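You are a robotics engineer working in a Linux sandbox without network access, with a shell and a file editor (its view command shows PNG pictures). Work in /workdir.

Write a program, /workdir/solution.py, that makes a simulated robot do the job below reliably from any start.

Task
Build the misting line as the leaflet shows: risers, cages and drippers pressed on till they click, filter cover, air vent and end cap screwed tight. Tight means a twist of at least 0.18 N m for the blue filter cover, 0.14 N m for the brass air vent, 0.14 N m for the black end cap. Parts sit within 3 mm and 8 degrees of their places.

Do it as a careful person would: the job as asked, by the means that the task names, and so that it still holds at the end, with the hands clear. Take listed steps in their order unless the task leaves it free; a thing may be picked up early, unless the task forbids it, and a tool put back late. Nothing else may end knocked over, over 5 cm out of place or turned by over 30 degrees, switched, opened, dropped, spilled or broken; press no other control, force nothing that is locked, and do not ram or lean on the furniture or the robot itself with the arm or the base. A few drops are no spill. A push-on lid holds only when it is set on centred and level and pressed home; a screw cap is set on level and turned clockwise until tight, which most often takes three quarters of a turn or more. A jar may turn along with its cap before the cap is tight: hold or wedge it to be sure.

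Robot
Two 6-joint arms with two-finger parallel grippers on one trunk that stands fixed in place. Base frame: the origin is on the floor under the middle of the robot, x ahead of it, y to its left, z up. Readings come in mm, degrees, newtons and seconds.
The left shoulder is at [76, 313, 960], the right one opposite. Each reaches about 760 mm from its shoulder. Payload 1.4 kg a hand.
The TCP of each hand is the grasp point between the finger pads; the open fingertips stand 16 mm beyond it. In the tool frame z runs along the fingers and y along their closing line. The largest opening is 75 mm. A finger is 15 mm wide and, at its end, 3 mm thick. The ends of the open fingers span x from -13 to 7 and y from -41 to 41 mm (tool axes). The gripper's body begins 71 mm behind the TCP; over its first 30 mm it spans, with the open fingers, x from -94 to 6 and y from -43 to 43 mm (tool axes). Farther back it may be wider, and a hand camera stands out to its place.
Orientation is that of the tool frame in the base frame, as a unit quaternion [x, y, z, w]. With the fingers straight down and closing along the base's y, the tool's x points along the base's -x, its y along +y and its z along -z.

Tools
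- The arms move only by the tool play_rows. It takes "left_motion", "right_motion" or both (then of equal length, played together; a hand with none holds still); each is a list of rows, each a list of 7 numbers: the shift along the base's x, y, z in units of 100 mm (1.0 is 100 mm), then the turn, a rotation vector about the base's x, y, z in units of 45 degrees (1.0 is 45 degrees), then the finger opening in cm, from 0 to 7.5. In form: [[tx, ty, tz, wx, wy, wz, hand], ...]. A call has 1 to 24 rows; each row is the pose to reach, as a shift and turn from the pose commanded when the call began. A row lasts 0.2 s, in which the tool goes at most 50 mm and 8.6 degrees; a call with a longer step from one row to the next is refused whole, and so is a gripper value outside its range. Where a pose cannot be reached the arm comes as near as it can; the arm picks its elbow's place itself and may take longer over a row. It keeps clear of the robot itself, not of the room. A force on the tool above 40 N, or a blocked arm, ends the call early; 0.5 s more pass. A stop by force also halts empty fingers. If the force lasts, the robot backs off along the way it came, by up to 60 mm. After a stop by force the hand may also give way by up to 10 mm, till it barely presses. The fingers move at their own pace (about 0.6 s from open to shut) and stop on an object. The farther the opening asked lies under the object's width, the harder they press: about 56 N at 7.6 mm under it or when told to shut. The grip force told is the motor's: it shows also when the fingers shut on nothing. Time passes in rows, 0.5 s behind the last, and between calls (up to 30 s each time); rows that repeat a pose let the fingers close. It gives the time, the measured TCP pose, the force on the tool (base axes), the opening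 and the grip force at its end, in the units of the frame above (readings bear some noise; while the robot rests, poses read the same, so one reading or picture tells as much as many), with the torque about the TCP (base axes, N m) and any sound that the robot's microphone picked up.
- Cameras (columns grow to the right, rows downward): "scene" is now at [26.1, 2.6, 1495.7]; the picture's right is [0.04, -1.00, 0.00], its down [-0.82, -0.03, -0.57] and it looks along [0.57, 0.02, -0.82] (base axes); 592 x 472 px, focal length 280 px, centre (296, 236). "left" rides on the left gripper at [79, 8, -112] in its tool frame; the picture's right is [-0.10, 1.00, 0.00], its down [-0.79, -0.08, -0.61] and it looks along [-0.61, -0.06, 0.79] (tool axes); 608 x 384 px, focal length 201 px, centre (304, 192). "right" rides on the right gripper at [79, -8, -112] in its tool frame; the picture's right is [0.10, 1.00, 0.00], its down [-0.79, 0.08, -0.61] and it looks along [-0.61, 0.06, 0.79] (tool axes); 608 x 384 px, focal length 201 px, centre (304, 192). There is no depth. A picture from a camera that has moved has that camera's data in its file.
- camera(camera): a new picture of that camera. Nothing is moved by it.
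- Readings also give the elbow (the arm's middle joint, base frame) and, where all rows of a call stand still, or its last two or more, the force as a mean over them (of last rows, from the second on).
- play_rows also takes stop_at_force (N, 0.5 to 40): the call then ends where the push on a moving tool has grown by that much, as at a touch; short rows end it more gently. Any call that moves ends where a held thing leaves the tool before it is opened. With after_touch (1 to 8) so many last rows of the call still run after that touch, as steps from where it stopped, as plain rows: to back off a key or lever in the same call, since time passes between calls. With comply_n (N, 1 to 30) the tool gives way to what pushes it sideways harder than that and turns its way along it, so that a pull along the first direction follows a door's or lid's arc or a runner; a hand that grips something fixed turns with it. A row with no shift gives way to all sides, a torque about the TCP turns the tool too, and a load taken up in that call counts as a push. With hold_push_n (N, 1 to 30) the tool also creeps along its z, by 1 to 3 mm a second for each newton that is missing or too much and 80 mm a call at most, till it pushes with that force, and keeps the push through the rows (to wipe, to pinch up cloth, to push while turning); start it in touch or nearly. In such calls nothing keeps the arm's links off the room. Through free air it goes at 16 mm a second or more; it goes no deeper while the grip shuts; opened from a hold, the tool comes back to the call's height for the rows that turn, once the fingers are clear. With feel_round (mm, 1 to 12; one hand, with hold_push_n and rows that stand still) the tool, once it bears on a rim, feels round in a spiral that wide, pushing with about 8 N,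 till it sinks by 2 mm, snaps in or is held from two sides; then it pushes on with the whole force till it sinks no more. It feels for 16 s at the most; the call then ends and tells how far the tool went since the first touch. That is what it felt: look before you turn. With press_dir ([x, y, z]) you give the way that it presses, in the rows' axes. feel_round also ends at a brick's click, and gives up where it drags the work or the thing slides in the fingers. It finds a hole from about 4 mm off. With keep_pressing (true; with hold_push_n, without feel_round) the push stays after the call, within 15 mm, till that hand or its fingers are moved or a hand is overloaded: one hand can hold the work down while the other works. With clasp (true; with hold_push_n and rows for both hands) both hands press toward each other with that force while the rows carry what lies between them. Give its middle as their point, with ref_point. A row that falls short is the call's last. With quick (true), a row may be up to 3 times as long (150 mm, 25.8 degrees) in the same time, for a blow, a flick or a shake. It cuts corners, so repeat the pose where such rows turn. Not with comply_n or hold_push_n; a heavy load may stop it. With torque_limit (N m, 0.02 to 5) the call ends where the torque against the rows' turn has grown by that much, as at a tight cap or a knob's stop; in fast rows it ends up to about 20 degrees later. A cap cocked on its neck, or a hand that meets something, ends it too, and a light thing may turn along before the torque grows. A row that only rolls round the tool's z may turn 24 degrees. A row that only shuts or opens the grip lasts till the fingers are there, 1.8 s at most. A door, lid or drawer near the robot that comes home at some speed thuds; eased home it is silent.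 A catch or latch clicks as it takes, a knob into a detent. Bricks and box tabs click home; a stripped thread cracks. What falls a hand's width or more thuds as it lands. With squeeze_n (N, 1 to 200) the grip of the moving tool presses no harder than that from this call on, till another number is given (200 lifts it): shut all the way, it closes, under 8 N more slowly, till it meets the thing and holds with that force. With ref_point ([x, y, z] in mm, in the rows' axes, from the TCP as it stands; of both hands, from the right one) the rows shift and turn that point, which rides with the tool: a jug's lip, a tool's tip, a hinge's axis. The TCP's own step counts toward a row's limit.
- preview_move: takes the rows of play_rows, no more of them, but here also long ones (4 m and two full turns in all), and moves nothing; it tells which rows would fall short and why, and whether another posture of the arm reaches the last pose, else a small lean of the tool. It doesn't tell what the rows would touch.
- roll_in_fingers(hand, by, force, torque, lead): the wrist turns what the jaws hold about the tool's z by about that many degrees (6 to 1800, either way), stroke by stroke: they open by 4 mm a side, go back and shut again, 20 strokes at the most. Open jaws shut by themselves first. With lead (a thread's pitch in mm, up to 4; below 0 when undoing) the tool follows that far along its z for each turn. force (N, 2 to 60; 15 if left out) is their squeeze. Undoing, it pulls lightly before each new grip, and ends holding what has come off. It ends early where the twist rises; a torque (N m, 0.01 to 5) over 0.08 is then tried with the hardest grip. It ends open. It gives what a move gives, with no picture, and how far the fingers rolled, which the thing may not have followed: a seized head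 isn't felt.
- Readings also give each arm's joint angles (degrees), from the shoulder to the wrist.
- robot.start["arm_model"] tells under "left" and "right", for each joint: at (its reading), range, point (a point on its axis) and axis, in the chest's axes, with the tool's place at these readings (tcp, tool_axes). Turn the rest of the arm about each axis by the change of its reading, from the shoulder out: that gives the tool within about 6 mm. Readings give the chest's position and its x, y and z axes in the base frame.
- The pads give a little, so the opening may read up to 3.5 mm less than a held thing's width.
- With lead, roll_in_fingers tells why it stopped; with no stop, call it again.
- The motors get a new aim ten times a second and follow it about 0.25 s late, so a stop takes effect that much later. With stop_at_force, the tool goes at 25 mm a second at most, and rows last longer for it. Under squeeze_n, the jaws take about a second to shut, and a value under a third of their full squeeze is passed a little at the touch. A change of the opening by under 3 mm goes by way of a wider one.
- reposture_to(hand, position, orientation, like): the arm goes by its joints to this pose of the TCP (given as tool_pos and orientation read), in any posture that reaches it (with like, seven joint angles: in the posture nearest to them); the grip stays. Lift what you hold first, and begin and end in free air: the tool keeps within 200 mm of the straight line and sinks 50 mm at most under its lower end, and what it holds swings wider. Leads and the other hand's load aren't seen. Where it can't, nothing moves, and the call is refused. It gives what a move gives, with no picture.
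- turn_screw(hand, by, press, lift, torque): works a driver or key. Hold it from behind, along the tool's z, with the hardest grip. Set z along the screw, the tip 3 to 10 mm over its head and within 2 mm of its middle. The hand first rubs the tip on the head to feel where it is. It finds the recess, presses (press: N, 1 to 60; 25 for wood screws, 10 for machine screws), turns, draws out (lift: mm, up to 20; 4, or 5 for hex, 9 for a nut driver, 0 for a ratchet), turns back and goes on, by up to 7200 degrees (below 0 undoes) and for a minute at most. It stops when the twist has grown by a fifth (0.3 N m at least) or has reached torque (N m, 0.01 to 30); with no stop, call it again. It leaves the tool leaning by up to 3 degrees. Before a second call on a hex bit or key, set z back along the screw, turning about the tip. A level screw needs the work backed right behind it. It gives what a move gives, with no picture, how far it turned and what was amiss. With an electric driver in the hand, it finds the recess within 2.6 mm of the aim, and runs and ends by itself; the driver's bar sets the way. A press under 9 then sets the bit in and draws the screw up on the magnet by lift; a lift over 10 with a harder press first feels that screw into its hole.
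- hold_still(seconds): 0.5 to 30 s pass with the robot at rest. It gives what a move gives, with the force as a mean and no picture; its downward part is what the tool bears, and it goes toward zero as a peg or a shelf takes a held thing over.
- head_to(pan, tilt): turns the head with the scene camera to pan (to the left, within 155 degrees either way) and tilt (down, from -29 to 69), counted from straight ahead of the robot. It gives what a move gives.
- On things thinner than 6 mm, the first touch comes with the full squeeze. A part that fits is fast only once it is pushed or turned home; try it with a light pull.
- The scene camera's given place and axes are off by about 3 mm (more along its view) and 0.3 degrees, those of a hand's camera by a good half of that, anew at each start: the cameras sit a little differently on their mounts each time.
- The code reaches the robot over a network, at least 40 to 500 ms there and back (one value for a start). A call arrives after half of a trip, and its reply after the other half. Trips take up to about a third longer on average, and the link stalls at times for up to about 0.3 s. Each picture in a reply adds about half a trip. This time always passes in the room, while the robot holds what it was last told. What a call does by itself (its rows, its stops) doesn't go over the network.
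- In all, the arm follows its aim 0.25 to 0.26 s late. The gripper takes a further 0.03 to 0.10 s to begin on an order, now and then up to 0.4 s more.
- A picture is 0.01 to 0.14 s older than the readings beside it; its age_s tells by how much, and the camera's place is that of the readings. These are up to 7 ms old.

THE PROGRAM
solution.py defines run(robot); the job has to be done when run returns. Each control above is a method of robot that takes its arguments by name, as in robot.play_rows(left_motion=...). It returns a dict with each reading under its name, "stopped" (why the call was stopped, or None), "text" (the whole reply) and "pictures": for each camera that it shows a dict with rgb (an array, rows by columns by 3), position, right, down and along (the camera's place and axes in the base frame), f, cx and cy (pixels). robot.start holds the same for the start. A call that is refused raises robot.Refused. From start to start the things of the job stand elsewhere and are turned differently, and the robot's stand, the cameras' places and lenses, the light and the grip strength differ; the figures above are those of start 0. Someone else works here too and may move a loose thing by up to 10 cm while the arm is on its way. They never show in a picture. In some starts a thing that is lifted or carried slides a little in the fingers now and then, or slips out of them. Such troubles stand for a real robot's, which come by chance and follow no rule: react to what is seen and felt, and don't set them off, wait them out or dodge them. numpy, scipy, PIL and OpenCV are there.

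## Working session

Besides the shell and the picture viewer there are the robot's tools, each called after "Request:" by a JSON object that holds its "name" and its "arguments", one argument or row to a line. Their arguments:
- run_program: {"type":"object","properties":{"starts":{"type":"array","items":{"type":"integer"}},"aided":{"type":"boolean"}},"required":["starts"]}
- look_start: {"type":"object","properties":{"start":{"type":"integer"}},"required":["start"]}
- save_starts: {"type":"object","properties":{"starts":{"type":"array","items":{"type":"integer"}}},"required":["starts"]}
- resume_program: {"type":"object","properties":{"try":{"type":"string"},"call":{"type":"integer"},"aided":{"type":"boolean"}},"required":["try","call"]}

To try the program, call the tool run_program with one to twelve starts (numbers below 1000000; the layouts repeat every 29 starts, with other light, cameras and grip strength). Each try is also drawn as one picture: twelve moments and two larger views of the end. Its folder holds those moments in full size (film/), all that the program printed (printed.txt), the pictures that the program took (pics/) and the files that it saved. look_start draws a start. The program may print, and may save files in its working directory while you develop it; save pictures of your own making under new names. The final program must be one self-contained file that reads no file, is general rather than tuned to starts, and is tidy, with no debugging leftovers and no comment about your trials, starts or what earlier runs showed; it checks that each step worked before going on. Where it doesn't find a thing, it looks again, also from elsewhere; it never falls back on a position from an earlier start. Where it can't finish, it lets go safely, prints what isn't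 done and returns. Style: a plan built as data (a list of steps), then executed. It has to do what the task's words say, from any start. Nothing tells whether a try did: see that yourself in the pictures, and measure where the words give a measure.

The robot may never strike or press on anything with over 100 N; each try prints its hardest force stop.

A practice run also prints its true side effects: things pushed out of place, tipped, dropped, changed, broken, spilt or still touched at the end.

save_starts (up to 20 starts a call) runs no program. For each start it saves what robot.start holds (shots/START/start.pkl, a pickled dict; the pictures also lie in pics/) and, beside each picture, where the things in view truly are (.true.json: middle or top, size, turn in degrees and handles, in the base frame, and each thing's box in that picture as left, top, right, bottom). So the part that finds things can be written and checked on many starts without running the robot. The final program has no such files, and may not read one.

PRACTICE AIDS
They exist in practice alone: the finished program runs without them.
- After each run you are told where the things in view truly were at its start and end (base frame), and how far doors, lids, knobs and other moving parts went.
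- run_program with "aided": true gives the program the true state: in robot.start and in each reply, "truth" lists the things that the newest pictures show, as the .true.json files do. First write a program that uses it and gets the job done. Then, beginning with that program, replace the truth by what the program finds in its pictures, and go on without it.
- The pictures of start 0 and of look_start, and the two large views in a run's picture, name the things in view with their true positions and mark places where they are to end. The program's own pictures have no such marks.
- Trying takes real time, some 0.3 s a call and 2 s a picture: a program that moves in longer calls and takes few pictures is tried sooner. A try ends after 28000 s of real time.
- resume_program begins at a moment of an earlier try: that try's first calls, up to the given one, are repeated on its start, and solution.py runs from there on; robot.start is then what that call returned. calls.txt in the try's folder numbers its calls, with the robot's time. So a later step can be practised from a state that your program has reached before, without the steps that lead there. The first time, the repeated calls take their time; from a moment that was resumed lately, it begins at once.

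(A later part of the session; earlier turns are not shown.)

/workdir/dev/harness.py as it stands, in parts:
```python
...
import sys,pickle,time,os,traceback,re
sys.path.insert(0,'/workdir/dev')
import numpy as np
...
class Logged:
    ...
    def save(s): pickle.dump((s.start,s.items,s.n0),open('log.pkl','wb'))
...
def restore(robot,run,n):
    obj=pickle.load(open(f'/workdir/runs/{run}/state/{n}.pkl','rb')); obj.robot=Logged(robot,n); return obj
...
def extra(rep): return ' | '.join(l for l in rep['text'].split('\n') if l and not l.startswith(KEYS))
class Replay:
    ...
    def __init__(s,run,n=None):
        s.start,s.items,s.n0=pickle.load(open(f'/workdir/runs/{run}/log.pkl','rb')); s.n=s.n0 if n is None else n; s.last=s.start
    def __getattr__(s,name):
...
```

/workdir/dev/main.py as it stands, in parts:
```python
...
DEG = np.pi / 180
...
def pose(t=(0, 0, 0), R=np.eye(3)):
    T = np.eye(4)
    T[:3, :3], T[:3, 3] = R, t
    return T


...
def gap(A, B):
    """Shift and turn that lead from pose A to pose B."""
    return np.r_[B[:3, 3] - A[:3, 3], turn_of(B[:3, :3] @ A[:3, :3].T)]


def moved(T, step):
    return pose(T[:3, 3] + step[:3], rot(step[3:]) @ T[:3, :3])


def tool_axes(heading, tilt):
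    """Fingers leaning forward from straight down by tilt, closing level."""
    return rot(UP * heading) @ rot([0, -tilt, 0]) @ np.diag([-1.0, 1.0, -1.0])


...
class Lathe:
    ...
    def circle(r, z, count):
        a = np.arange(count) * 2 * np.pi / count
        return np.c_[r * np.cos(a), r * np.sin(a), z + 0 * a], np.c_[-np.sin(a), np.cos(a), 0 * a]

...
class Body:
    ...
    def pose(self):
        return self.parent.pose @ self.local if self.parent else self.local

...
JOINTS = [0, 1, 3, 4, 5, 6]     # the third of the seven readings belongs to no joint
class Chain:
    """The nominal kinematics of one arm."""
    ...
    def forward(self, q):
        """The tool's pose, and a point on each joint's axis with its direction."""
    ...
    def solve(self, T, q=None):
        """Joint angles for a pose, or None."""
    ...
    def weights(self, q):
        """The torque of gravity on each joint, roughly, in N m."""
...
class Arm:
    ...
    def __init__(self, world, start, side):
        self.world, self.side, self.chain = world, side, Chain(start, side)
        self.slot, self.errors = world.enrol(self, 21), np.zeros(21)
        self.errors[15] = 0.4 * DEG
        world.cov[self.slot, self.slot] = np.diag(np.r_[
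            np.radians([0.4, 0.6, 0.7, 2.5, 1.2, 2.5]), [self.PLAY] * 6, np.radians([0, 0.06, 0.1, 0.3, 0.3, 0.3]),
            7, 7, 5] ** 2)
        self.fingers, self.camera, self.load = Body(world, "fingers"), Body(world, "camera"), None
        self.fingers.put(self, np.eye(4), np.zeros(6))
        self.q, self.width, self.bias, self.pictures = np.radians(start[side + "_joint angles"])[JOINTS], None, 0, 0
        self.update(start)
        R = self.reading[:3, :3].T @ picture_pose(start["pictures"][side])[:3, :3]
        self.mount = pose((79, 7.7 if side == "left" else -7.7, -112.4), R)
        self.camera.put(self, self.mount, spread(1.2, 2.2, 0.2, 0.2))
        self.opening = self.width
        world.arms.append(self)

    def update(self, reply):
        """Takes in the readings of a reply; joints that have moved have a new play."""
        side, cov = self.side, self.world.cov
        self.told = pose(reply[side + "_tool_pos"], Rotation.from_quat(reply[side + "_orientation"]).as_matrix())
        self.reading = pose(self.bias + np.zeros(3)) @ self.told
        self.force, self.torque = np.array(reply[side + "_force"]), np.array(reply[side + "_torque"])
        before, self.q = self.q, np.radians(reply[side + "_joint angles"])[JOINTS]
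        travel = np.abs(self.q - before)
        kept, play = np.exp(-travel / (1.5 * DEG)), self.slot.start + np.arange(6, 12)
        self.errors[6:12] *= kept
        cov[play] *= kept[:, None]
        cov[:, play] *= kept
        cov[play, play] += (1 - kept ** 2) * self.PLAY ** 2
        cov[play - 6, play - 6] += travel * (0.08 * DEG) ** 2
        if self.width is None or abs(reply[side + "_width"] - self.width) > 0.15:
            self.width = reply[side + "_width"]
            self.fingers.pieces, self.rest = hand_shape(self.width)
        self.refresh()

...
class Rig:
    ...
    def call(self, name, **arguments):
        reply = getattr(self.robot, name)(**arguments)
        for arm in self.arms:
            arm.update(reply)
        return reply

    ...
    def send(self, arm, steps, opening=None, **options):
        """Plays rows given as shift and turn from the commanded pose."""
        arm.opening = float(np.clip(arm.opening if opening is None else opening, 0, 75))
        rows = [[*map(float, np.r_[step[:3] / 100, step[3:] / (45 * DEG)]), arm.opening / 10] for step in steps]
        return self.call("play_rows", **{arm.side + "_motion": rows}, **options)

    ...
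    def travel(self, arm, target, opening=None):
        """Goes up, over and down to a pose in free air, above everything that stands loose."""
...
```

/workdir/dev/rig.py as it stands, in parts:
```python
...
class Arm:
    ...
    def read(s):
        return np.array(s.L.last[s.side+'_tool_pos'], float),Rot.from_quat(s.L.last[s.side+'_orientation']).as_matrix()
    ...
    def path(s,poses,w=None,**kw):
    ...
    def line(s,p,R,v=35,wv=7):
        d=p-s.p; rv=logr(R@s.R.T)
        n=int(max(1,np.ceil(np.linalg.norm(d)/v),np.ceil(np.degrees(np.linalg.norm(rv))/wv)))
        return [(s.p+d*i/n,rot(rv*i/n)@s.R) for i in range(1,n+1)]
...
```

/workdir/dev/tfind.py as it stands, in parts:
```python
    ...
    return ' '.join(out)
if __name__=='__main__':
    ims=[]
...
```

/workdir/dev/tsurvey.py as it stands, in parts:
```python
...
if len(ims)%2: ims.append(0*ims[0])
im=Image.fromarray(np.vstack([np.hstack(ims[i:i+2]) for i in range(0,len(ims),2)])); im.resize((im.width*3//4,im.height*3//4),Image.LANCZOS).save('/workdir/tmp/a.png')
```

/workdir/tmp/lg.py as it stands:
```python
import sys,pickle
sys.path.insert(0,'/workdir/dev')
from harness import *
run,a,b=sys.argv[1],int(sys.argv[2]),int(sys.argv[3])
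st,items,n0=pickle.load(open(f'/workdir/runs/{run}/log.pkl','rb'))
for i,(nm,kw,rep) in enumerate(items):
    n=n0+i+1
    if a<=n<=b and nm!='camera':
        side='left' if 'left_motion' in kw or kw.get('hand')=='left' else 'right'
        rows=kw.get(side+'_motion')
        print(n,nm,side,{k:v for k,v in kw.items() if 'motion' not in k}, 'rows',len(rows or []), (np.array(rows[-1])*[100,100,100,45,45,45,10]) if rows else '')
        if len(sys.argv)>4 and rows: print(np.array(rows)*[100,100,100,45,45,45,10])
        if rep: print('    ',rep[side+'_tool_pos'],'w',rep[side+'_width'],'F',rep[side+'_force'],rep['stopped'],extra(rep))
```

Request:
{"name": "resume_program", "arguments": {
  "try": "008_start6",
  "call": 17
}}

```text
start 6: the program ran to its end; ended at 166 s after 85 calls; force stops 1, the hardest at 40 N; side effects: none; picture: runs/010_start6/film.png
truly, at the start (base frame, mm): orange nozzle middle [490.0, -109.0, 768.0], turned -71.0 degrees; white spinner middle [445.0, 76.0, 745.0], turned -121.0 degrees; orange nozzle middle [504.0, -149.0, 768.0], turned -71.0 degrees; white spinner middle [405.0, 146.0, 745.0], turned -112.0 degrees; orange nozzle middle [517.0, -190.0, 768.0], turned -71.0 degrees; white spinner middle [463.0, 28.0, 745.0], turned -55.0 degrees; filter screen middle [525.0, 232.0, 775.0], turned -82.0 degrees; rubber seal middle [421.0, 232.0, 758.0], turned -93.0 degrees; green riser middle [537.0, 71.0, 790.0], turned -84.0 degrees; grey cage middle [430.0, -251.0, 761.0], turned -85.0 degrees; yellow riser middle [528.0, 160.0, 790.0], turned -84.0 degrees; grey cage middle [590.0, -237.0, 761.0], turned -92.0 degrees; blue riser middle [533.0, 116.0, 790.0], turned -84.0 degrees; grey cage middle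 [660.0, -304.0, 761.0], turned -71.0 degrees; red dripper middle [542.0, 26.0, 764.0], turned -84.0 degrees; red dripper middle [546.0, -19.0, 764.0], turned -84.0 degrees
truly, at the end (base frame, mm): orange nozzle middle [490.0, -109.0, 768.0], turned -71.0 degrees; white spinner middle [445.0, 76.0, 745.0], turned -121.0 degrees; orange nozzle middle [504.0, -149.0, 768.0], turned -71.0 degrees; white spinner middle [405.0, 146.0, 745.0], turned -112.0 degrees; orange nozzle middle [517.0, -190.0, 768.0], turned -71.0 degrees; white spinner middle [463.0, 28.0, 745.0], turned -55.0 degrees; filter screen middle [525.0, 232.0, 775.0], turned -82.0 degrees; rubber seal middle [421.0, 232.0, 758.0], turned -93.0 degrees; green riser middle [534.0, 68.0, 790.0], turned -86.0 degrees; grey cage middle [430.0, -251.0, 761.0], turned -85.0 degrees; yellow riser middle [528.0, 157.0, 790.0], turned -86.0 degrees; grey cage middle [590.0, -237.0, 761.0], turned -92.0 degrees; blue riser middle [531.0, 113.0, 790.0], turned -86.0 degrees; grey cage middle [660.0, -304.0, 761.0], turned -71.0 degrees; red dripper middle [625.0, -115.0, 807.0], turned -156.0 degrees; red dripper middle [625.0, -73.0, 807.0], turned -93.0 degrees
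eady t=81.6
  [51] push 3: foot [-0.62  0.45  1.19] lean [ 0.1 -0.6] w 22.4 F [-1.1 -0.6  1.5] T [ 0.06 -0.09 -0.06] t=85.3 None heard: snap
  [52] push 6: foot [-0.55  0.6   0.12] lean [ 0.2 -0.7] w 22.4 F [-2.9 -1.3  6.1] T [ 0.15 -0.09  0.02] t=89.0 None 
  [53] push 10: foot [-0.97  0.61 -1.23] lean [ 0.4 -1. ] w 22.4 F [-6.  -2.8  9. ] T [ 0.03  0.04 -0.03] t=92.7 None 
  [54] push 15: foot [-1.29  0.62 -3.06] lean [ 0.6 -1.1] w 22.4 F [-9.2 -3.9 14.6] T [ 0.02  0.12 -0.01] t=96.4 None 
  [55] push 20: foot [-1.07  1.11 -4.59] lean [ 0.6 -1.1] w 22.4 F [-12.7  -3.8  20.4] T [ 0.01  0.16 -0.02] t=100.2 None 
  [56] push 25: foot [-1.06  1.09 -6.3 ] lean [ 0.6 -1.1] w 22.4 F [-15.8  -6.8  23.5] T [ 0.    0.13 -0.01] t=103.9 None 
  [57] seen: foot [-0.29  0.34  1.4 ] lean [ 0.7 -1.3] w 22.4 F [-15.8  -6.8  23.5] T [ 0.    0.13 -0.01] sc 0.49 0.66
  [60] relaxed: foot [-0.94 -0.15  5.32] lean [ 0.6 -1.3] w 22.4 F [-3.4 -2.   7. ] T [ 0.13 -0.02  0.01] sc 0.49 0.66
  [64] left dripper 0.6609994374796037 [302.71  -0.17  49.12] [ 1.26 -1.41]
## state 64 dripper done t=113.5
dripper right 0.24 [35.   89.09 18.03] 0.8s
  grip dripper 22.4 52.6 [-0.93  0.83  0.97] 0.664236203543487
  lifted 0.3912315925196546 22.4 [ 0.  0.  0.  0. -0. -0.]
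  over 0.5616583029395044 0.6615326098178826
  near 0.5586026220001911 0.6819752153516191 [-0.2   1.84 -0.02 -0.2   0.43  0.21]
  [94] ready: foot [ 0.31 -0.19 17.52] lean [-0.2  0.2] w 22.4 F [ 0.6 -0.2  0. ] T [-0.02 -0.01  0.02] sc 0.56 0.68
## state 94 dripper ready t=153.7
  [95] push: foot [-0.68  0.81  1.44] lean [ 0.  -0.4] w 22.4 F [-1.2 -0.5  2. ] T [ 0.01 -0.02 -0.03] t=156.0 None stops so far: 1, the hardest at 40 N
  [96] feel: foot [-0.9  -0.06  0.91] lean [ 0.3 -0.8] w 22.4 F [-1.7 -1.2 -0.4] T [ 0.01 -0.03  0.  ] t=158.7 stopped in row 8 (right hand): it sank and bears again, or is held from two sides; the commanded pose is now the measured one the right tool went since the first touch: [-1.0, -0.1, -0.6] | stops so far: 1, the hardest at 40 N | stopped in row 8 (right hand): it sank and bears again, or is held from two sides; the commanded pose is now the measured one
  [97] seen: foot [-0.54  0.8   1.5 ] lean [ 0.4 -1. ] w 22.4 F [-1.7 -1.2 -0.4] T [ 0.01 -0.03  0.  ] sc 0.46 0.69
  [97] relaxed: foot [-0.54  0.8   1.5 ] lean [ 0.4 -1. ] w 22.4 F [-1.7 -1.2 -0.4] T [ 0.01 -0.03  0.  ] sc 0.46 0.69
  [102] left dripper 0.8207595276535931 [344.85   0.16  48.37] [ 0.31 -0.63]
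## state 102 dripper done t=165.3
```

```bash
cd /workdir; head -12 runs/010_start6/printed.txt; python3 tmp/lg.py 010_start6 18 102 | cut -c1-260
```

```text
dripper right 0.0 [35.   30.01 21.8 ] 0.1s
  grip dripper 22.4 52.7 [-0.43 -0.47  0.97] 0.612746793452291
  lifted 0.4394621048845768 22.4 [ 0.67 -0.21  0.13  0.29  4.1  -0.22]
  over 0.5822768841808913 0.6578465349064203
  near 0.5538454617189515 0.6652416076211579 [ 0.41  0.73 -0.27 -0.1   0.14  0.18]
  [50] ready: foot [ 0.14 -0.05 18.27] lean [ 0.  -0.1] w 22.4 F [0.5 0.2 0.7] T [-0.03  0.05 -0.01] sc 0.55 0.67
## state 50 dripper ready t=81.6
  [51] push 3: foot [-0.62  0.45  1.19] lean [ 0.1 -0.6] w 22.4 F [-1.1 -0.6  1.5] T [ 0.06 -0.09 -0.06] t=85.3 None heard: snap
  [52] push 6: foot [-0.55  0.6   0.12] lean [ 0.2 -0.7] w 22.4 F [-2.9 -1.3  6.1] T [ 0.15 -0.09  0.02] t=89.0 None 
  [53] push 10: foot [-0.97  0.61 -1.23] lean [ 0.4 -1. ] w 22.4 F [-6.  -2.8  9. ] T [ 0.03  0.04 -0.03] t=92.7 None 
  [54] push 15: foot [-1.29  0.62 -3.06] lean [ 0.6 -1.1] w 22.4 F [-9.2 -3.9 14.6] T [ 0.02  0.12 -0.01] t=96.4 None 
  [55] push 20: foot [-1.07  1.11 -4.59] lean [ 0.6 -1.1] w 22.4 F [-12.7  -3.8  20.4] T [ 0.01  0.16 -0.02] t=100.2 None 
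18 play_rows right {} rows 10 [ 93.03 -16.51 -64.11   9.05 -13.7   -6.28  36.7 ]
     [538.2, -9.5, 843.2] w 37.0 F [1.7, 1.9, 0.6] None 
20 play_rows right {} rows 4 [ 0.88 -3.43 -9.66 -0.42  0.67 -0.3  36.7 ]
     [538.3, -12.8, 832.1] w 37.0 F [-2.6, -1.9, 0.7] None 
21 play_rows right {} rows 1 [ 1.12 -1.08 -2.16  0.1   0.06 -0.15 36.7 ]
     [540.5, -15.3, 830.9] w 37.0 F [-0.5, -0.1, -0.1] None 
22 play_rows right {} rows 1 [-0.82  1.14 -1.39 -0.09  0.28 -0.01 36.7 ]
     [540.1, -14.7, 829.1] w 37.0 F [-1.0, -0.3, -0.6] None 
23 play_rows right {} rows 5 [ -0.47   0.74 -31.34  -0.11   0.29  -0.03  36.7 ]
     [540.6, -14.0, 799.1] w 37.0 F [0.3, -0.2, 0.4] None 
24 play_rows right {} rows 3 [-0.89  0.04 -5.18 -0.04  0.04 -0.01 36.7 ]
     [539.3, -14.1, 793.0] w 37.0 F [0.2, 0.5, 0.9] None 
26 play_rows right {} rows 1 [ 0.01  1.28 -1.46  0.01 -0.05 -0.05 36.7 ]
     [538.2, -13.6, 790.8] w 37.0 F [1.2, -0.3, 0.0] None 
27 play_rows right {} rows 1 [ 0.96  0.82  0.07  0.08 -0.12 -0.09 36.7 ]
     [538.7, -13.7, 790.5] w 37.0 F [-1.1, 0.6, 0.1] None 
28 play_rows right {} rows 1 [ 0.52  0.9   0.27  0.08 -0.12 -0.09 36.7 ]
     [540.4, -12.4, 791.0] w 37.0 F [-1.3, -1.1, 0.4] None 
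29 play_rows right {} rows 1 [-0.95 -0.23 -0.07  0.06 -0.04 -0.08 36.7 ]
     [540.1, -12.1, 791.2] w 37.0 F [0.7, 0.3, -0.3] None 
30 play_rows right {} rows 1 [-0.69 -0.53 -0.21 -0.05 -0.11  0.25 36.7 ]
     [539.8, -11.3, 789.7] w 37.0 F [0.4, 0.4, 0.8] None 
31 play_rows right {} rows 1 [-0.44 -1.23  0.81 -0.15  0.06  0.15 36.7 ]
     [539.8, -11.6, 789.8] w 37.0 F [-2.0, -1.5, 1.6] None 
32 play_rows right {} rows 1 [-0.46 -1.    0.72 -0.17  0.13  0.15 36.7 ]
     [539.8, -12.5, 789.9] w 37.0 F [0.9, 0.4, 0.2] None 
33 play_rows right {'squeeze_n': 200} rows 3 [0. 0. 0. 0. 0. 0. 0.]
     [539.7, -12.3, 789.9] w 22.4 F [0.2, -0.8, 0.2] None 
34 play_rows right {} rows 5 [-0.07 -0.04 23.97 -0.    0.   -0.    0.  ]
     [534.5, -15.4, 806.2] w 22.4 F [1.0, -0.5, 0.1] None 
36 play_rows right {} rows 6 [-0.46 -0.27 93.37 -0.    0.01 -0.    0.  ]
     [535.3, -16.5, 898.4] w 22.4 F [-2.0, -1.3, -1.3] None 
37 play_rows right {} rows 9 [ 82.55 -51.84 -26.28   2.61  -4.53  -8.12   0.  ]
     [618.9, -65.1, 883.6] w 22.4 F [1.0, 0.8, 0.7] None 
39 play_rows right {} rows 5 [  2.74  -4.58 -30.08  -3.43   6.48  -0.66   0.  ]
     [622.1, -69.1, 853.1] w 22.4 F [-4.8, -2.9, 0.6] None 
40 play_rows right {} rows 3 [-0.26 -0.34 -3.41 -0.11  0.23  0.01  0.  ]
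     [622.1, -69.9, 850.1] w 22.4 F [0.2, 1.0, 0.1] None 
41 play_rows right {} rows 1 [-0.27  0.35 -1.31 -0.03  0.14  0.12  0.  ]
     [620.6, -70.6, 848.6] w 22.4 F [-1.4, -0.2, 0.6] None 
42 play_rows right {} rows 1 [ 1.01  0.94 -0.27  0.13 -0.17  0.06  0.  ]
     [621.4, -69.6, 849.1] w 22.4 F [-0.9, 0.4, 0.3] None 
44 play_rows right {} rows 1 [ 0.36  0.64 -0.91 -0.07  0.09  0.13  0.  ]
     [621.6, -67.9, 846.9] w 22.4 F [3.3, 0.8, 0.0] None 
45 play_rows right {} rows 1 [ 0.11 -0.38  0.32  0.03  0.17  0.15  0.  ]
     [621.5, -69.4, 846.6] w 22.4 F [-1.1, -1.4, -0.3] None 
46 play_rows right {} rows 1 [ 0.2   0.89  0.54 -0.01 -0.07 -0.13  0.  ]
     [621.8, -67.9, 847.4] w 22.4 F [-3.6, -0.9, -0.8] None 
47 play_rows right {} rows 1 [-0.1  -0.38 -0.04 -0.1  -0.   -0.15  0.  ]
     [622.9, -69.4, 847.5] w 22.4 F [-5.2, -1.6, 0.6] None 
48 play_rows right {} rows 1 [-1.03  0.91 -0.1  -0.06  0.03 -0.06  0.  ]
     [622.4, -69.0, 846.0] w 22.4 F [0.3, 0.1, 0.1] None 
49 play_rows right {} rows 1 [-0.63  0.6   0.95  0.28  0.07  0.23  0.  ]
     [620.7, -67.7, 847.5] w 22.4 F [3.7, 2.0, -0.2] None 
50 play_rows right {} rows 1 [ 0.85 -0.51 -0.08  0.1  -0.13  0.07  0.  ]
     [621.7, -68.5, 848.2] w 22.4 F [0.5, 0.2, 0.7] None 
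51 play_rows right {'hold_push_n': 3, 'press_dir': [0, 0, -1]} rows 15 [0. 0. 0. 0. 0. 0. 0.]
     [621.8, -67.8, 831.2] w 22.4 F [-1.1, -0.6, 1.5] None heard: snap
52 play_rows right {'hold_push_n': 6, 'press_dir': [0, 0, -1]} rows 15 [0. 0. 0. 0. 0. 0. 0.]
     [621.9, -67.9, 830.2] w 22.4 F [-2.9, -1.3, 6.1] None 
53 play_rows right {'hold_push_n': 10, 'press_dir': [0, 0, -1]} rows 15 [0. 0. 0. 0. 0. 0. 0.]
     [621.7, -67.6, 829.0] w 22.4 F [-6.0, -2.8, 9.0] None 
54 play_rows right {'hold_push_n': 15, 'press_dir': [0, 0, -1]} rows 15 [0. 0. 0. 0. 0. 0. 0.]
     [621.6, -67.4, 827.2] w 22.4 F [-9.2, -3.9, 14.6] None 
55 play_rows right {'hold_push_n': 20, 'press_dir': [0, 0, -1]} rows 15 [0. 0. 0. 0. 0. 0. 0.]
     [622.1, -67.6, 825.7] w 22.4 F [-12.7, -3.8, 20.4] None 
56 play_rows right {'hold_push_n': 25, 'press_dir': [0, 0, -1]} rows 15 [0. 0. 0. 0. 0. 0. 0.]
     [622.1, -67.6, 824.0] w 22.4 F [-15.8, -6.8, 23.5] None 
58 play_rows right {} rows 4 [-0.   -0.   30.55  0.    0.    0.    0.  ]
     [621.8, -68.1, 826.9] w 22.4 F [-9.7, -3.9, 13.6] None 
59 play_rows right {} rows 4 [-0.   -0.   17.68  0.    0.    0.    0.  ]
     [621.5, -67.6, 828.1] w 22.4 F [-7.6, -3.4, 10.0] None 
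60 play_rows right {} rows 4 [-0. -0. 13.  0.  0.  0.  0.]
     [621.4, -67.3, 829.5] w 22.4 F [-3.4, -2.0, 7.0] None 
61 play_rows right {'squeeze_n': 200} rows 3 [ 0.   0.   0.   0.   0.   0.  32.7]
     [621.2, -67.5, 810.9] w 32.4 F [1.0, 0.3, 1.4] stopped in row 1 (right hand): the force on the tool passed its limit at 40 N (the readings are from after the stop); the commanded pose is now the measured one stops so far: 1, the hardest at 40 N | stopped 
62 play_rows right {} rows 5 [ 0.03  0.01 28.77 -0.    0.   -0.   32.7 ]
     [619.0, -68.6, 832.8] w 32.4 F [4.1, 2.0, -0.3] None stops so far: 1, the hardest at 40 N
63 play_rows right {} rows 4 [ 1.39  0.73 13.49  0.24 -0.38 -0.03 32.7 ]
     [621.7, -69.1, 848.5] w 32.4 F [5.5, 2.7, 0.0] None stops so far: 1, the hardest at 40 N
65 play_rows right {} rows 4 [-0.06 -0.02 36.07 -0.    0.    0.   32.7 ]
     [622.8, -67.8, 892.4] w 32.4 F [-2.6, -0.3, -0.4] None stops so far: 1, the hardest at 40 N
66 play_rows right {} rows 18 [-86.15  93.34 -57.43  -1.05  -4.33  67.05  36.7 ]
     [534.1, 23.0, 827.9] w 36.5 F [4.7, 1.5, -0.7] None stops so far: 1, the hardest at 40 N
68 play_rows right {} rows 3 [ 2.63  4.01  1.49  1.19 -0.65  0.4  36.7 ]
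     [538.0, 28.3, 830.9] w 36.5 F [-4.0, -1.8, -0.5] None stops so far: 1, the hardest at 40 N
69 play_rows right {} rows 5 [ -0.99  -0.86 -33.14   0.08   0.26   0.23  36.7 ]
     [537.7, 30.4, 803.0] w 36.5 F [2.8, 1.5, -0.5] None stops so far: 1, the hardest at 40 N
70 play_rows right {} rows 3 [-0.91 -2.79 -8.33 -0.3   0.5  -0.02 36.7 ]
     [536.3, 27.5, 793.6] w 36.5 F [-4.1, -1.9, -0.3] None stops so far: 1, the hardest at 40 N
71 play_rows right {} rows 1 [ 0.3  -0.42 -1.81 -0.17  0.09 -0.23 36.7 ]
     [536.0, 26.9, 791.8] w 36.5 F [-4.2, -1.7, 0.5] None stops so far: 1, the hardest at 40 N
73 play_rows right {} rows 1 [ 1.1  -0.07 -1.34  0.17 -0.18 -0.17 36.7 ]
     [537.4, 26.7, 789.3] w 36.5 F [4.3, 2.3, -0.6] None stops so far: 1, the hardest at 40 N
74 play_rows right {} rows 1 [-0.22  0.02  0.66  0.08  0.02 -0.05 36.7 ]
     [536.9, 27.0, 788.8] w 36.5 F [0.0, 0.6, 0.4] None stops so far: 1, the hardest at 40 N
75 play_rows right {} rows 1 [ 0.21 -0.26  0.98  0.01 -0.01 -0.13 36.7 ]
     [537.0, 26.8, 789.1] w 36.5 F [2.1, 1.6, 0.5] None stops so far: 1, the hardest at 40 N
76 play_rows right {} rows 1 [ 0.06 -0.12  0.73 -0.24  0.06  0.06 36.7 ]
     [538.3, 26.6, 793.5] w 36.5 F [4.7, 2.9, -0.4] None stops so far: 1, the hardest at 40 N
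77 play_rows right {} rows 1 [-1.07 -0.03 -2.32 -0.07 -0.01  0.1  36.7 ]
     [536.0, 26.3, 788.6] w 36.5 F [1.0, 0.1, -0.4] None stops so far: 1, the hardest at 40 N
78 play_rows right {} rows 1 [ 0.92  0.27  1.09  0.05 -0.24  0.08 36.7 ]
     [535.6, 28.0, 789.9] w 36.5 F [2.5, 0.5, -0.8] None stops so far: 1, the hardest at 40 N
79 play_rows right {} rows 1 [ 1.25 -1.19  0.18  0.05 -0.2  -0.03 36.7 ]
     [537.6, 25.6, 790.7] w 36.5 F [3.3, 1.5, 0.1] None stops so far: 1, the hardest at 40 N
80 play_rows right {'squeeze_n': 200} rows 3 [0. 0. 0. 0. 0. 0. 0.]
     [538.0, 25.7, 789.2] w 22.4 F [0.3, 0.7, 0.3] None stops so far: 1, the hardest at 40 N
81 play_rows right {} rows 5 [-0.05 -0.03 23.94 -0.    0.   -0.    0.  ]
     [535.8, 24.6, 806.5] w 22.4 F [-0.7, -0.2, -0.3] None stops so far: 1, the hardest at 40 N
83 play_rows right {} rows 6 [ 0.14  0.08 93.09  0.   -0.   -0.    0.  ]
     [539.9, 25.4, 912.4] w 22.4 F [-2.8, -1.5, -1.1] None stops so far: 1, the hardest at 40 N
84 play_rows right {} rows 17 [  81.25 -136.66  -39.65    2.69    4.97  -70.39    0.  ]
     [619.2, -110.5, 866.0] w 22.4 F [1.3, 0.1, -0.1] None stops so far: 1, the hardest at 40 N
86 play_rows right {} rows 4 [  0.9   -3.42 -11.88  -1.52   0.13  -0.69   0.  ]
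     [620.6, -114.7, 857.3] w 22.4 F [-0.9, -1.4, -0.2] None stops so far: 1, the hardest at 40 N
87 play_rows right {} rows 3 [-0.45  1.18 -5.72 -0.14  0.29  0.06  0.  ]
     [619.5, -113.1, 851.6] w 22.4 F [0.2, -0.3, 1.0] None stops so far: 1, the hardest at 40 N
88 play_rows right {} rows 1 [ 0.5  -0.03 -1.76 -0.01  0.07  0.    0.  ]
     [619.6, -113.6, 848.7] w 22.4 F [-1.1, 0.0, -0.2] None stops so far: 1, the hardest at 40 N
90 play_rows right {} rows 1 [-0.14  1.61 -0.8  -0.14  0.3   0.14  0.  ]
     [619.6, -112.9, 848.8] w 22.4 F [-0.6, -1.1, -1.2] None stops so far: 1, the hardest at 40 N
91 play_rows right {} rows 1 [-0.02  0.94 -0.73 -0.05  0.5   0.15  0.  ]
     [620.6, -112.2, 846.9] w 22.4 F [-2.4, -0.3, -0.1] None stops so far: 1, the hardest at 40 N
92 play_rows right {} rows 1 [-0.58  0.44  0.68  0.03  0.06  0.14  0.  ]
     [620.5, -111.7, 847.2] w 22.4 F [-0.6, -0.6, -0.5] None stops so far: 1, the hardest at 40 N
93 play_rows right {} rows 1 [-0.48  0.03  0.47  0.03  0.06  0.14  0.  ]
     [619.8, -112.1, 847.6] w 22.4 F [-1.1, -0.1, 0.0] None stops so far: 1, the hardest at 40 N
94 play_rows right {} rows 1 [ 0.16  0.39  0.25  0.06 -0.28 -0.04  0.  ]
     [620.0, -111.9, 848.0] w 22.4 F [0.6, -0.2, 0.0] None stops so far: 1, the hardest at 40 N
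95 play_rows right {'hold_push_n': 3, 'press_dir': [0, 0, -1]} rows 8 [0. 0. 0. 0. 0. 0. 0.]
     [620.7, -111.0, 832.1] w 22.4 F [-1.2, -0.5, 2.0] None stops so far: 1, the hardest at 40 N
96 play_rows right {'hold_push_n': 20, 'press_dir': [0, 0, -1], 'feel_round': 3} rows 8 [0. 0. 0. 0. 0. 0. 0.]
     [619.5, -110.9, 831.6] w 22.4 F [-1.7, -1.2, -0.4] stopped in row 8 (right hand): it sank and bears again, or is held from two sides; the commanded pose is now the measured one the right tool went since the first touch: [-1.0, -0.1, -0.6] | stops so far: 
98 play_rows right {'squeeze_n': 200} rows 3 [ 0.   0.   0.   0.   0.   0.  32.7]
     [620.0, -110.5, 831.5] w 32.4 F [-1.9, -1.1, 0.0] None heard: snap | stops so far: 1, the hardest at 40 N
99 play_rows right {} rows 5 [-0.05 -0.02 28.72 -0.    0.    0.   32.7 ]
     [618.9, -110.3, 852.1] w 32.4 F [-1.6, -0.2, -0.5] None stops so far: 1, the hardest at 40 N
100 play_rows right {} rows 4 [ 1.17 -0.11 14.44  0.19 -0.53 -0.06 32.7 ]
     [620.2, -110.0, 865.8] w 32.4 F [2.1, 0.3, -1.0] None stops so far: 1, the hardest at 40 N
101 play_rows right {} rows 3 [ 0.04 -0.4   4.84  0.32 -0.35 -0.   32.7 ]
     [620.3, -111.8, 869.8] w 32.4 F [-0.8, -0.5, -0.7] None stops so far: 1, the hardest at 40 N
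```

```bash
cd /workdir/dev; cat > jfit.py <<'E'
import sys; sys.path.insert(0,'/workdir/dev')
from harness import *
from main import *
def load(run):
    st,items,n0=pickle.load(open(f'/workdir/runs/{run}/log.pkl','rb'))
    return st,items,n0
def told(rep,side): return pose(rep[side+'_tool_pos'],Rotation.from_quat(rep[side+'_orientation']).as_matrix())
def series(st,items):
    out=[]
    for side in('left','right'):
        ch=Chain(st,side); q=np.radians(st[side+'_joint angles'])[JOINTS]; C=ch.forward(q)[0]; qc=q.copy(); valid=True
        for n,(nm,kw,rep) in enumerate(items):
            if nm!='play_rows' or side+'_motion' not in kw or rep is None: continue
            row=np.array(kw[side+'_motion'][-1]); C=moved(C,np.r_[row[:3]*100,row[3:6]*45*DEG])
            q0,q=q,np.radians(rep[side+'_joint angles'])[JOINTS]
            if 'hold_push_n' in kw: valid=False
            if rep['stopped']: C=ch.forward(q)[0]; valid=True; qc=q.copy(); print('reset',side,n+1); continue
            qc0=qc; qc=ch.solve(C,q)
            if qc is None: qc=qc0; valid=False
            if not valid: continue
            T,pts,ax=ch.forward(q); J=np.c_[np.cross(ax,T[:3,3]-pts)/1000,ax].T
            tau=-J.T@np.r_[rep[side+'_force'],rep[side+'_torque']]
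            out.append(dict(side=side,n=n+1,e=(qc-q)/DEG,tau=tau,dq=(q-q0)/DEG,dc=(qc-qc0)/DEG,q=q/DEG,wt=ch.weights(q)))
    return out
if __name__=='__main__':
    st,a,_=load('008_start6'); _,b,_=load('010_start6')
    S=series(st,a[:17]+b)+[s for s in series(st,a) if s['n']>17]
    for r in('007_start4','007_start19'):
        st,a,_=load(r); S+=series(st,a)
    import matplotlib; matplotlib.use('Agg'); import matplotlib.pyplot as P
    f,A=P.subplots(3,6,figsize=(18,9))
    for j in range(6):
        for side,c in(('left','r'),('right','b')):
            s=[x for x in S if x['side']==side]; e,t,dq,wt=(np.array([x[k][j] for x in s]) for k in('e','tau','dq','wt'))
            A[0,j].plot(e,t,c+'.'); A[1,j].plot(np.arcsinh(dq*5),e,c+'.'); A[2,j].plot(np.arcsinh(dq*5),t,c+'.')
        A[0,j].set_title(f'j{j} tau vs e'); A[1,j].set_title('e vs asinh(5dq)'); A[2,j].set_title('tau vs asinh(5dq)')
        for k in range(3): A[k,j].grid()
    P.tight_layout(); P.savefig('/workdir/tmp/a.png',dpi=75)
E
python3 jfit.py
```

```text
reset right 61
reset right 96
reset left 51Traceback (most recent call last):
  File "/workdir/dev/jfit.py", line 30, in <module>
    import matplotlib; matplotlib.use('Agg'); import matplotlib.pyplot as P
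    ^^^^^^^^^^^^^^^^^
ModuleNotFoundError: No module named 'matplotlib'
```

```bash
cd /workdir/dev; cat > plot.py <<'E'
import numpy as np,cv2
COL=[(0,0,220),(220,60,0),(0,150,0),(0,140,255),(150,0,150),(90,90,90)]
def panel(series,title='',size=(300,260),lines=False):
    im=np.full((size[1],size[0],3),255,np.uint8); X=np.concatenate([np.asarray(s[0],float) for s in series]); Y=np.concatenate([np.asarray(s[1],float) for s in series])
    x0,x1,y0,y1=X.min(),X.max(),Y.min(),Y.max(); x1+=1e-9; y1+=1e-9
    m=lambda x,y:(int(38+(x-x0)/(x1-x0)*(size[0]-46)),int(size[1]-18-(y-y0)/(y1-y0)*(size[1]-38)))
    def ticks(a,b):
        s=10**np.floor(np.log10((b-a)/3)); s*=1 if (b-a)/s<7 else 2 if (b-a)/s<14 else 5
        return np.arange(np.ceil(a/s),b/s+1e-9)*s
    for t in ticks(x0,x1): cv2.line(im,m(t,y0),m(t,y1),(120,)*3 if abs(t)<1e-9 else (225,)*3); cv2.putText(im,f'{t:.3g}',(m(t,y0)[0]-10,size[1]-4),0,.33,(0,0,0))
    for t in ticks(y0,y1): cv2.line(im,m(x0,t),m(x1,t),(120,)*3 if abs(t)<1e-9 else (225,)*3); cv2.putText(im,f'{t:.3g}',(1,m(x0,t)[1]+3),0,.33,(0,0,0))
    for i,(x,y) in enumerate(series):
        for k,(a,b) in enumerate(zip(x,y)):
            cv2.circle(im,m(a,b),2,COL[i%6],-1)
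            if lines and k: cv2.line(im,m(x[k-1],y[k-1]),m(a,b),COL[i%6])
    cv2.putText(im,title,(40,12),0,.42,(0,0,0)); return im
def sheet(rows,out='/workdir/tmp/a.png'): cv2.imwrite(out,np.vstack([np.hstack(r) for r in rows]))
E
python3 - <<'E'
s=open('jfit.py').read(); i=s.index('    import matplotlib')
s=s[:i]+'''    from plot import *
    R=[[],[],[]]
    for j in range(6):
        D=[[np.array([x[k][j] for x in S if x['side']==side]) for k in('e','tau','dq','wt')] for side in('left','right')]
        R[0].append(panel([(e,t) for e,t,dq,wt in D],f'j{j} tau vs e',(260,260))); R[1].append(panel([(np.arcsinh(dq*5),e) for e,t,dq,wt in D],'e vs asinh 5dq',(260,260))); R[2].append(panel([(np.arcsinh(dq*5),t) for e,t,dq,wt in D],'tau vs asinh 5dq',(260,260)))
    sheet(R)
'''
open('jfit.py','w').write(s)
E
python3 jfit.py
```

```text
reset right 61
reset right 96
reset left 51
```

View /workdir/tmp/a.png

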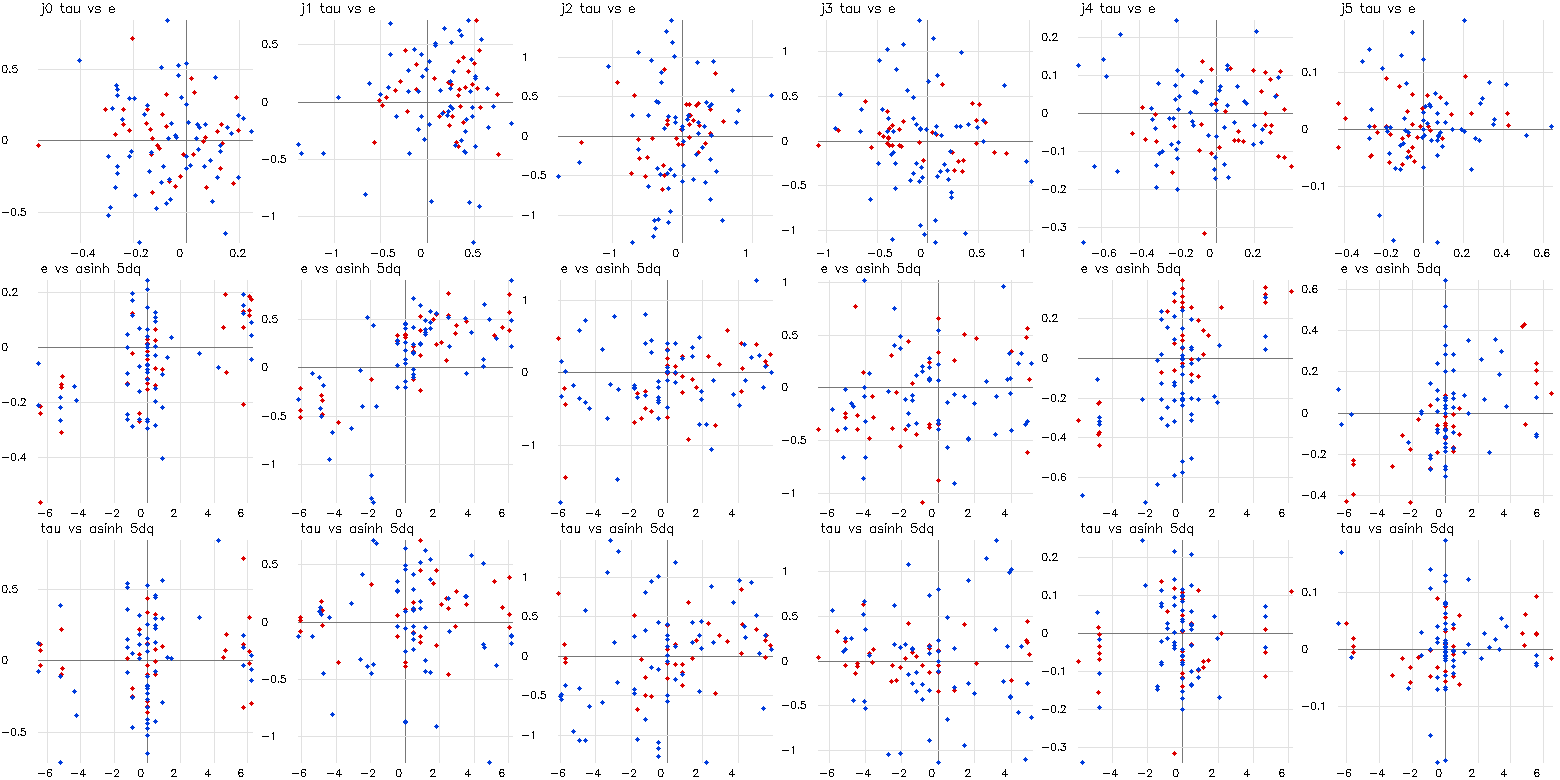

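```bash
cd /workdir; cat > solution.py <<'E'
import sys; sys.path.insert(0,'/workdir/dev')
from exp import *
def run(robot):
    g=restore(robot,'008_start6',17); r=g.robot; w=g.world; M=w.line; a=g.arms[1]; ch=a.chain
    try:
        g.travel(a,pose((610,-110,900),tool_axes(0.3,35*DEG)))
        rep=g.call('reposture_to',hand='right',position=r.last['right_tool_pos'],orientation=r.last['right_orientation'])
        print(r.items[-2][2]['right_tool_pos'],rep['right_tool_pos'],rep['t']-r.items[-2][2]['t'],extra(rep))
        qc=ch.solve(pose(r.items[-2][2]['right_tool_pos'],a.told[:3,:3]),a.q); out={}
        for j in range(5):
            out[j]=[]
            for d,rows in [(1.5,3),(0,3)]+[(.03,1)]*4+[(.1,1)]*3+[(0,3)]+[(-.1,1)]*14+[(0,3)]+[(.1,3)]*12+[(-1.5,3),(0,3),(1,1),(-1,1),(1,8),(-1,8)]:
                A=ch.forward(qc)[0]; st=[gap(A,ch.forward(qc+np.eye(6)[j]*d*DEG*(k+1)/rows)[0]) for k in range(rows)]
                qc=qc+np.eye(6)[j]*d*DEG; g.send(a,st)
                out[j].append((qc.copy(),a.told.copy(),a.q.copy(),a.force,a.torque))
        pickle.dump((ch,out),open('steps.pkl','wb'))
    except Exception: traceback.print_exc(file=sys.stdout)
    r.save()
E
```

```text
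(no output)
```

Request:
{"name": "resume_program", "arguments": {
  "try": "008_start6",
  "call": 17
}}

```text
start 6: the program ran to its end; ended at 296 s after 217 calls; force stops 0; side effects: none; picture: runs/011_start6/film.png
truly, at the start (base frame, mm): orange nozzle middle [490.0, -109.0, 768.0], turned -71.0 degrees; white spinner middle [445.0, 76.0, 745.0], turned -121.0 degrees; orange nozzle middle [504.0, -149.0, 768.0], turned -71.0 degrees; white spinner middle [405.0, 146.0, 745.0], turned -112.0 degrees; orange nozzle middle [517.0, -190.0, 768.0], turned -71.0 degrees; white spinner middle [463.0, 28.0, 745.0], turned -55.0 degrees; filter screen middle [525.0, 232.0, 775.0], turned -82.0 degrees; rubber seal middle [421.0, 232.0, 758.0], turned -93.0 degrees; green riser middle [537.0, 71.0, 790.0], turned -84.0 degrees; grey cage middle [430.0, -251.0, 761.0], turned -85.0 degrees; yellow riser middle [528.0, 160.0, 790.0], turned -84.0 degrees; grey cage middle [590.0, -237.0, 761.0], turned -92.0 degrees; blue riser middle [533.0, 116.0, 790.0], turned -84.0 degrees; grey cage middle [660.0, -304.0, 761.0], turned -71.0 degrees; red dripper middle [542.0, 26.0, 764.0], turned -84.0 degrees; red dripper middle [546.0, -19.0, 764.0], turned -84.0 degrees
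truly, at the end (base frame, mm): orange nozzle middle [490.0, -109.0, 768.0], turned -71.0 degrees; white spinner middle [445.0, 76.0, 745.0], turned -121.0 degrees; orange nozzle middle [504.0, -149.0, 768.0], turned -71.0 degrees; white spinner middle [405.0, 146.0, 745.0], turned -112.0 degrees; orange nozzle middle [517.0, -190.0, 768.0], turned -71.0 degrees; white spinner middle [463.0, 28.0, 745.0], turned -55.0 degrees; filter screen middle [525.0, 232.0, 775.0], turned -82.0 degrees; rubber seal middle [421.0, 232.0, 758.0], turned -93.0 degrees; green riser middle [537.0, 71.0, 790.0], turned -84.0 degrees; grey cage middle [430.0, -251.0, 761.0], turned -85.0 degrees; yellow riser middle [528.0, 160.0, 790.0], turned -84.0 degrees; grey cage middle [590.0, -237.0, 761.0], turned -92.0 degrees; blue riser middle [533.0, 116.0, 790.0], turned -84.0 degrees; grey cage middle [660.0, -304.0, 761.0], turned -71.0 degrees; red dripper middle [542.0, 26.0, 764.0], turned -84.0 degrees; red dripper middle [546.0, -19.0, 764.0], turned -84.0 degrees
[609.5, -100.6, 920.3] [609.0, -100.6, 920.1] 1.0
```

```bash
cd /workdir/dev; cat > /workdir/tmp/t2.py <<'E'
import sys; sys.path.insert(0,'/workdir/dev')
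from exp import *
from plot import *
ch,out=pickle.load(open('/workdir/runs/011_start6/steps.pkl','rb'))
R=[[],[],[]]
for j in range(5):
    qc=np.array([o[0] for o in out[j]]); 
    q=np.array([ch.solve(o[1],o[2]) for o in out[j]]); qr=np.array([o[2] for o in out[j]])
    n=np.arange(len(q)); z=qc[0,j]
    R[0].append(panel([(n,(qc[:,j]-z)/DEG),(n,(q[:,j]-z)/DEG),(n,(qr[:,j]-z)/DEG)],f'j{j} cmd, meas, raw',(310,330),True))
    R[1].append(panel([(n,(qc[:,k]-q[:,k])/DEG) for k in range(5)],'e all',(310,300),True))
    tau=[]
    for o in out[j]:
        T,pts,ax=ch.forward(o[2]); J=np.c_[np.cross(ax,T[:3,3]-pts)/1000,ax].T; tau.append(-J.T@np.r_[o[3],o[4]])
    R[2].append(panel([(n,np.array(tau)[:,j]),(n,(qc[:,j]-q[:,j])/DEG)],'tau, e',(310,250),True))
sheet(R)
E
python3 /workdir/tmp/t2.py
```

```text
(no output)
```

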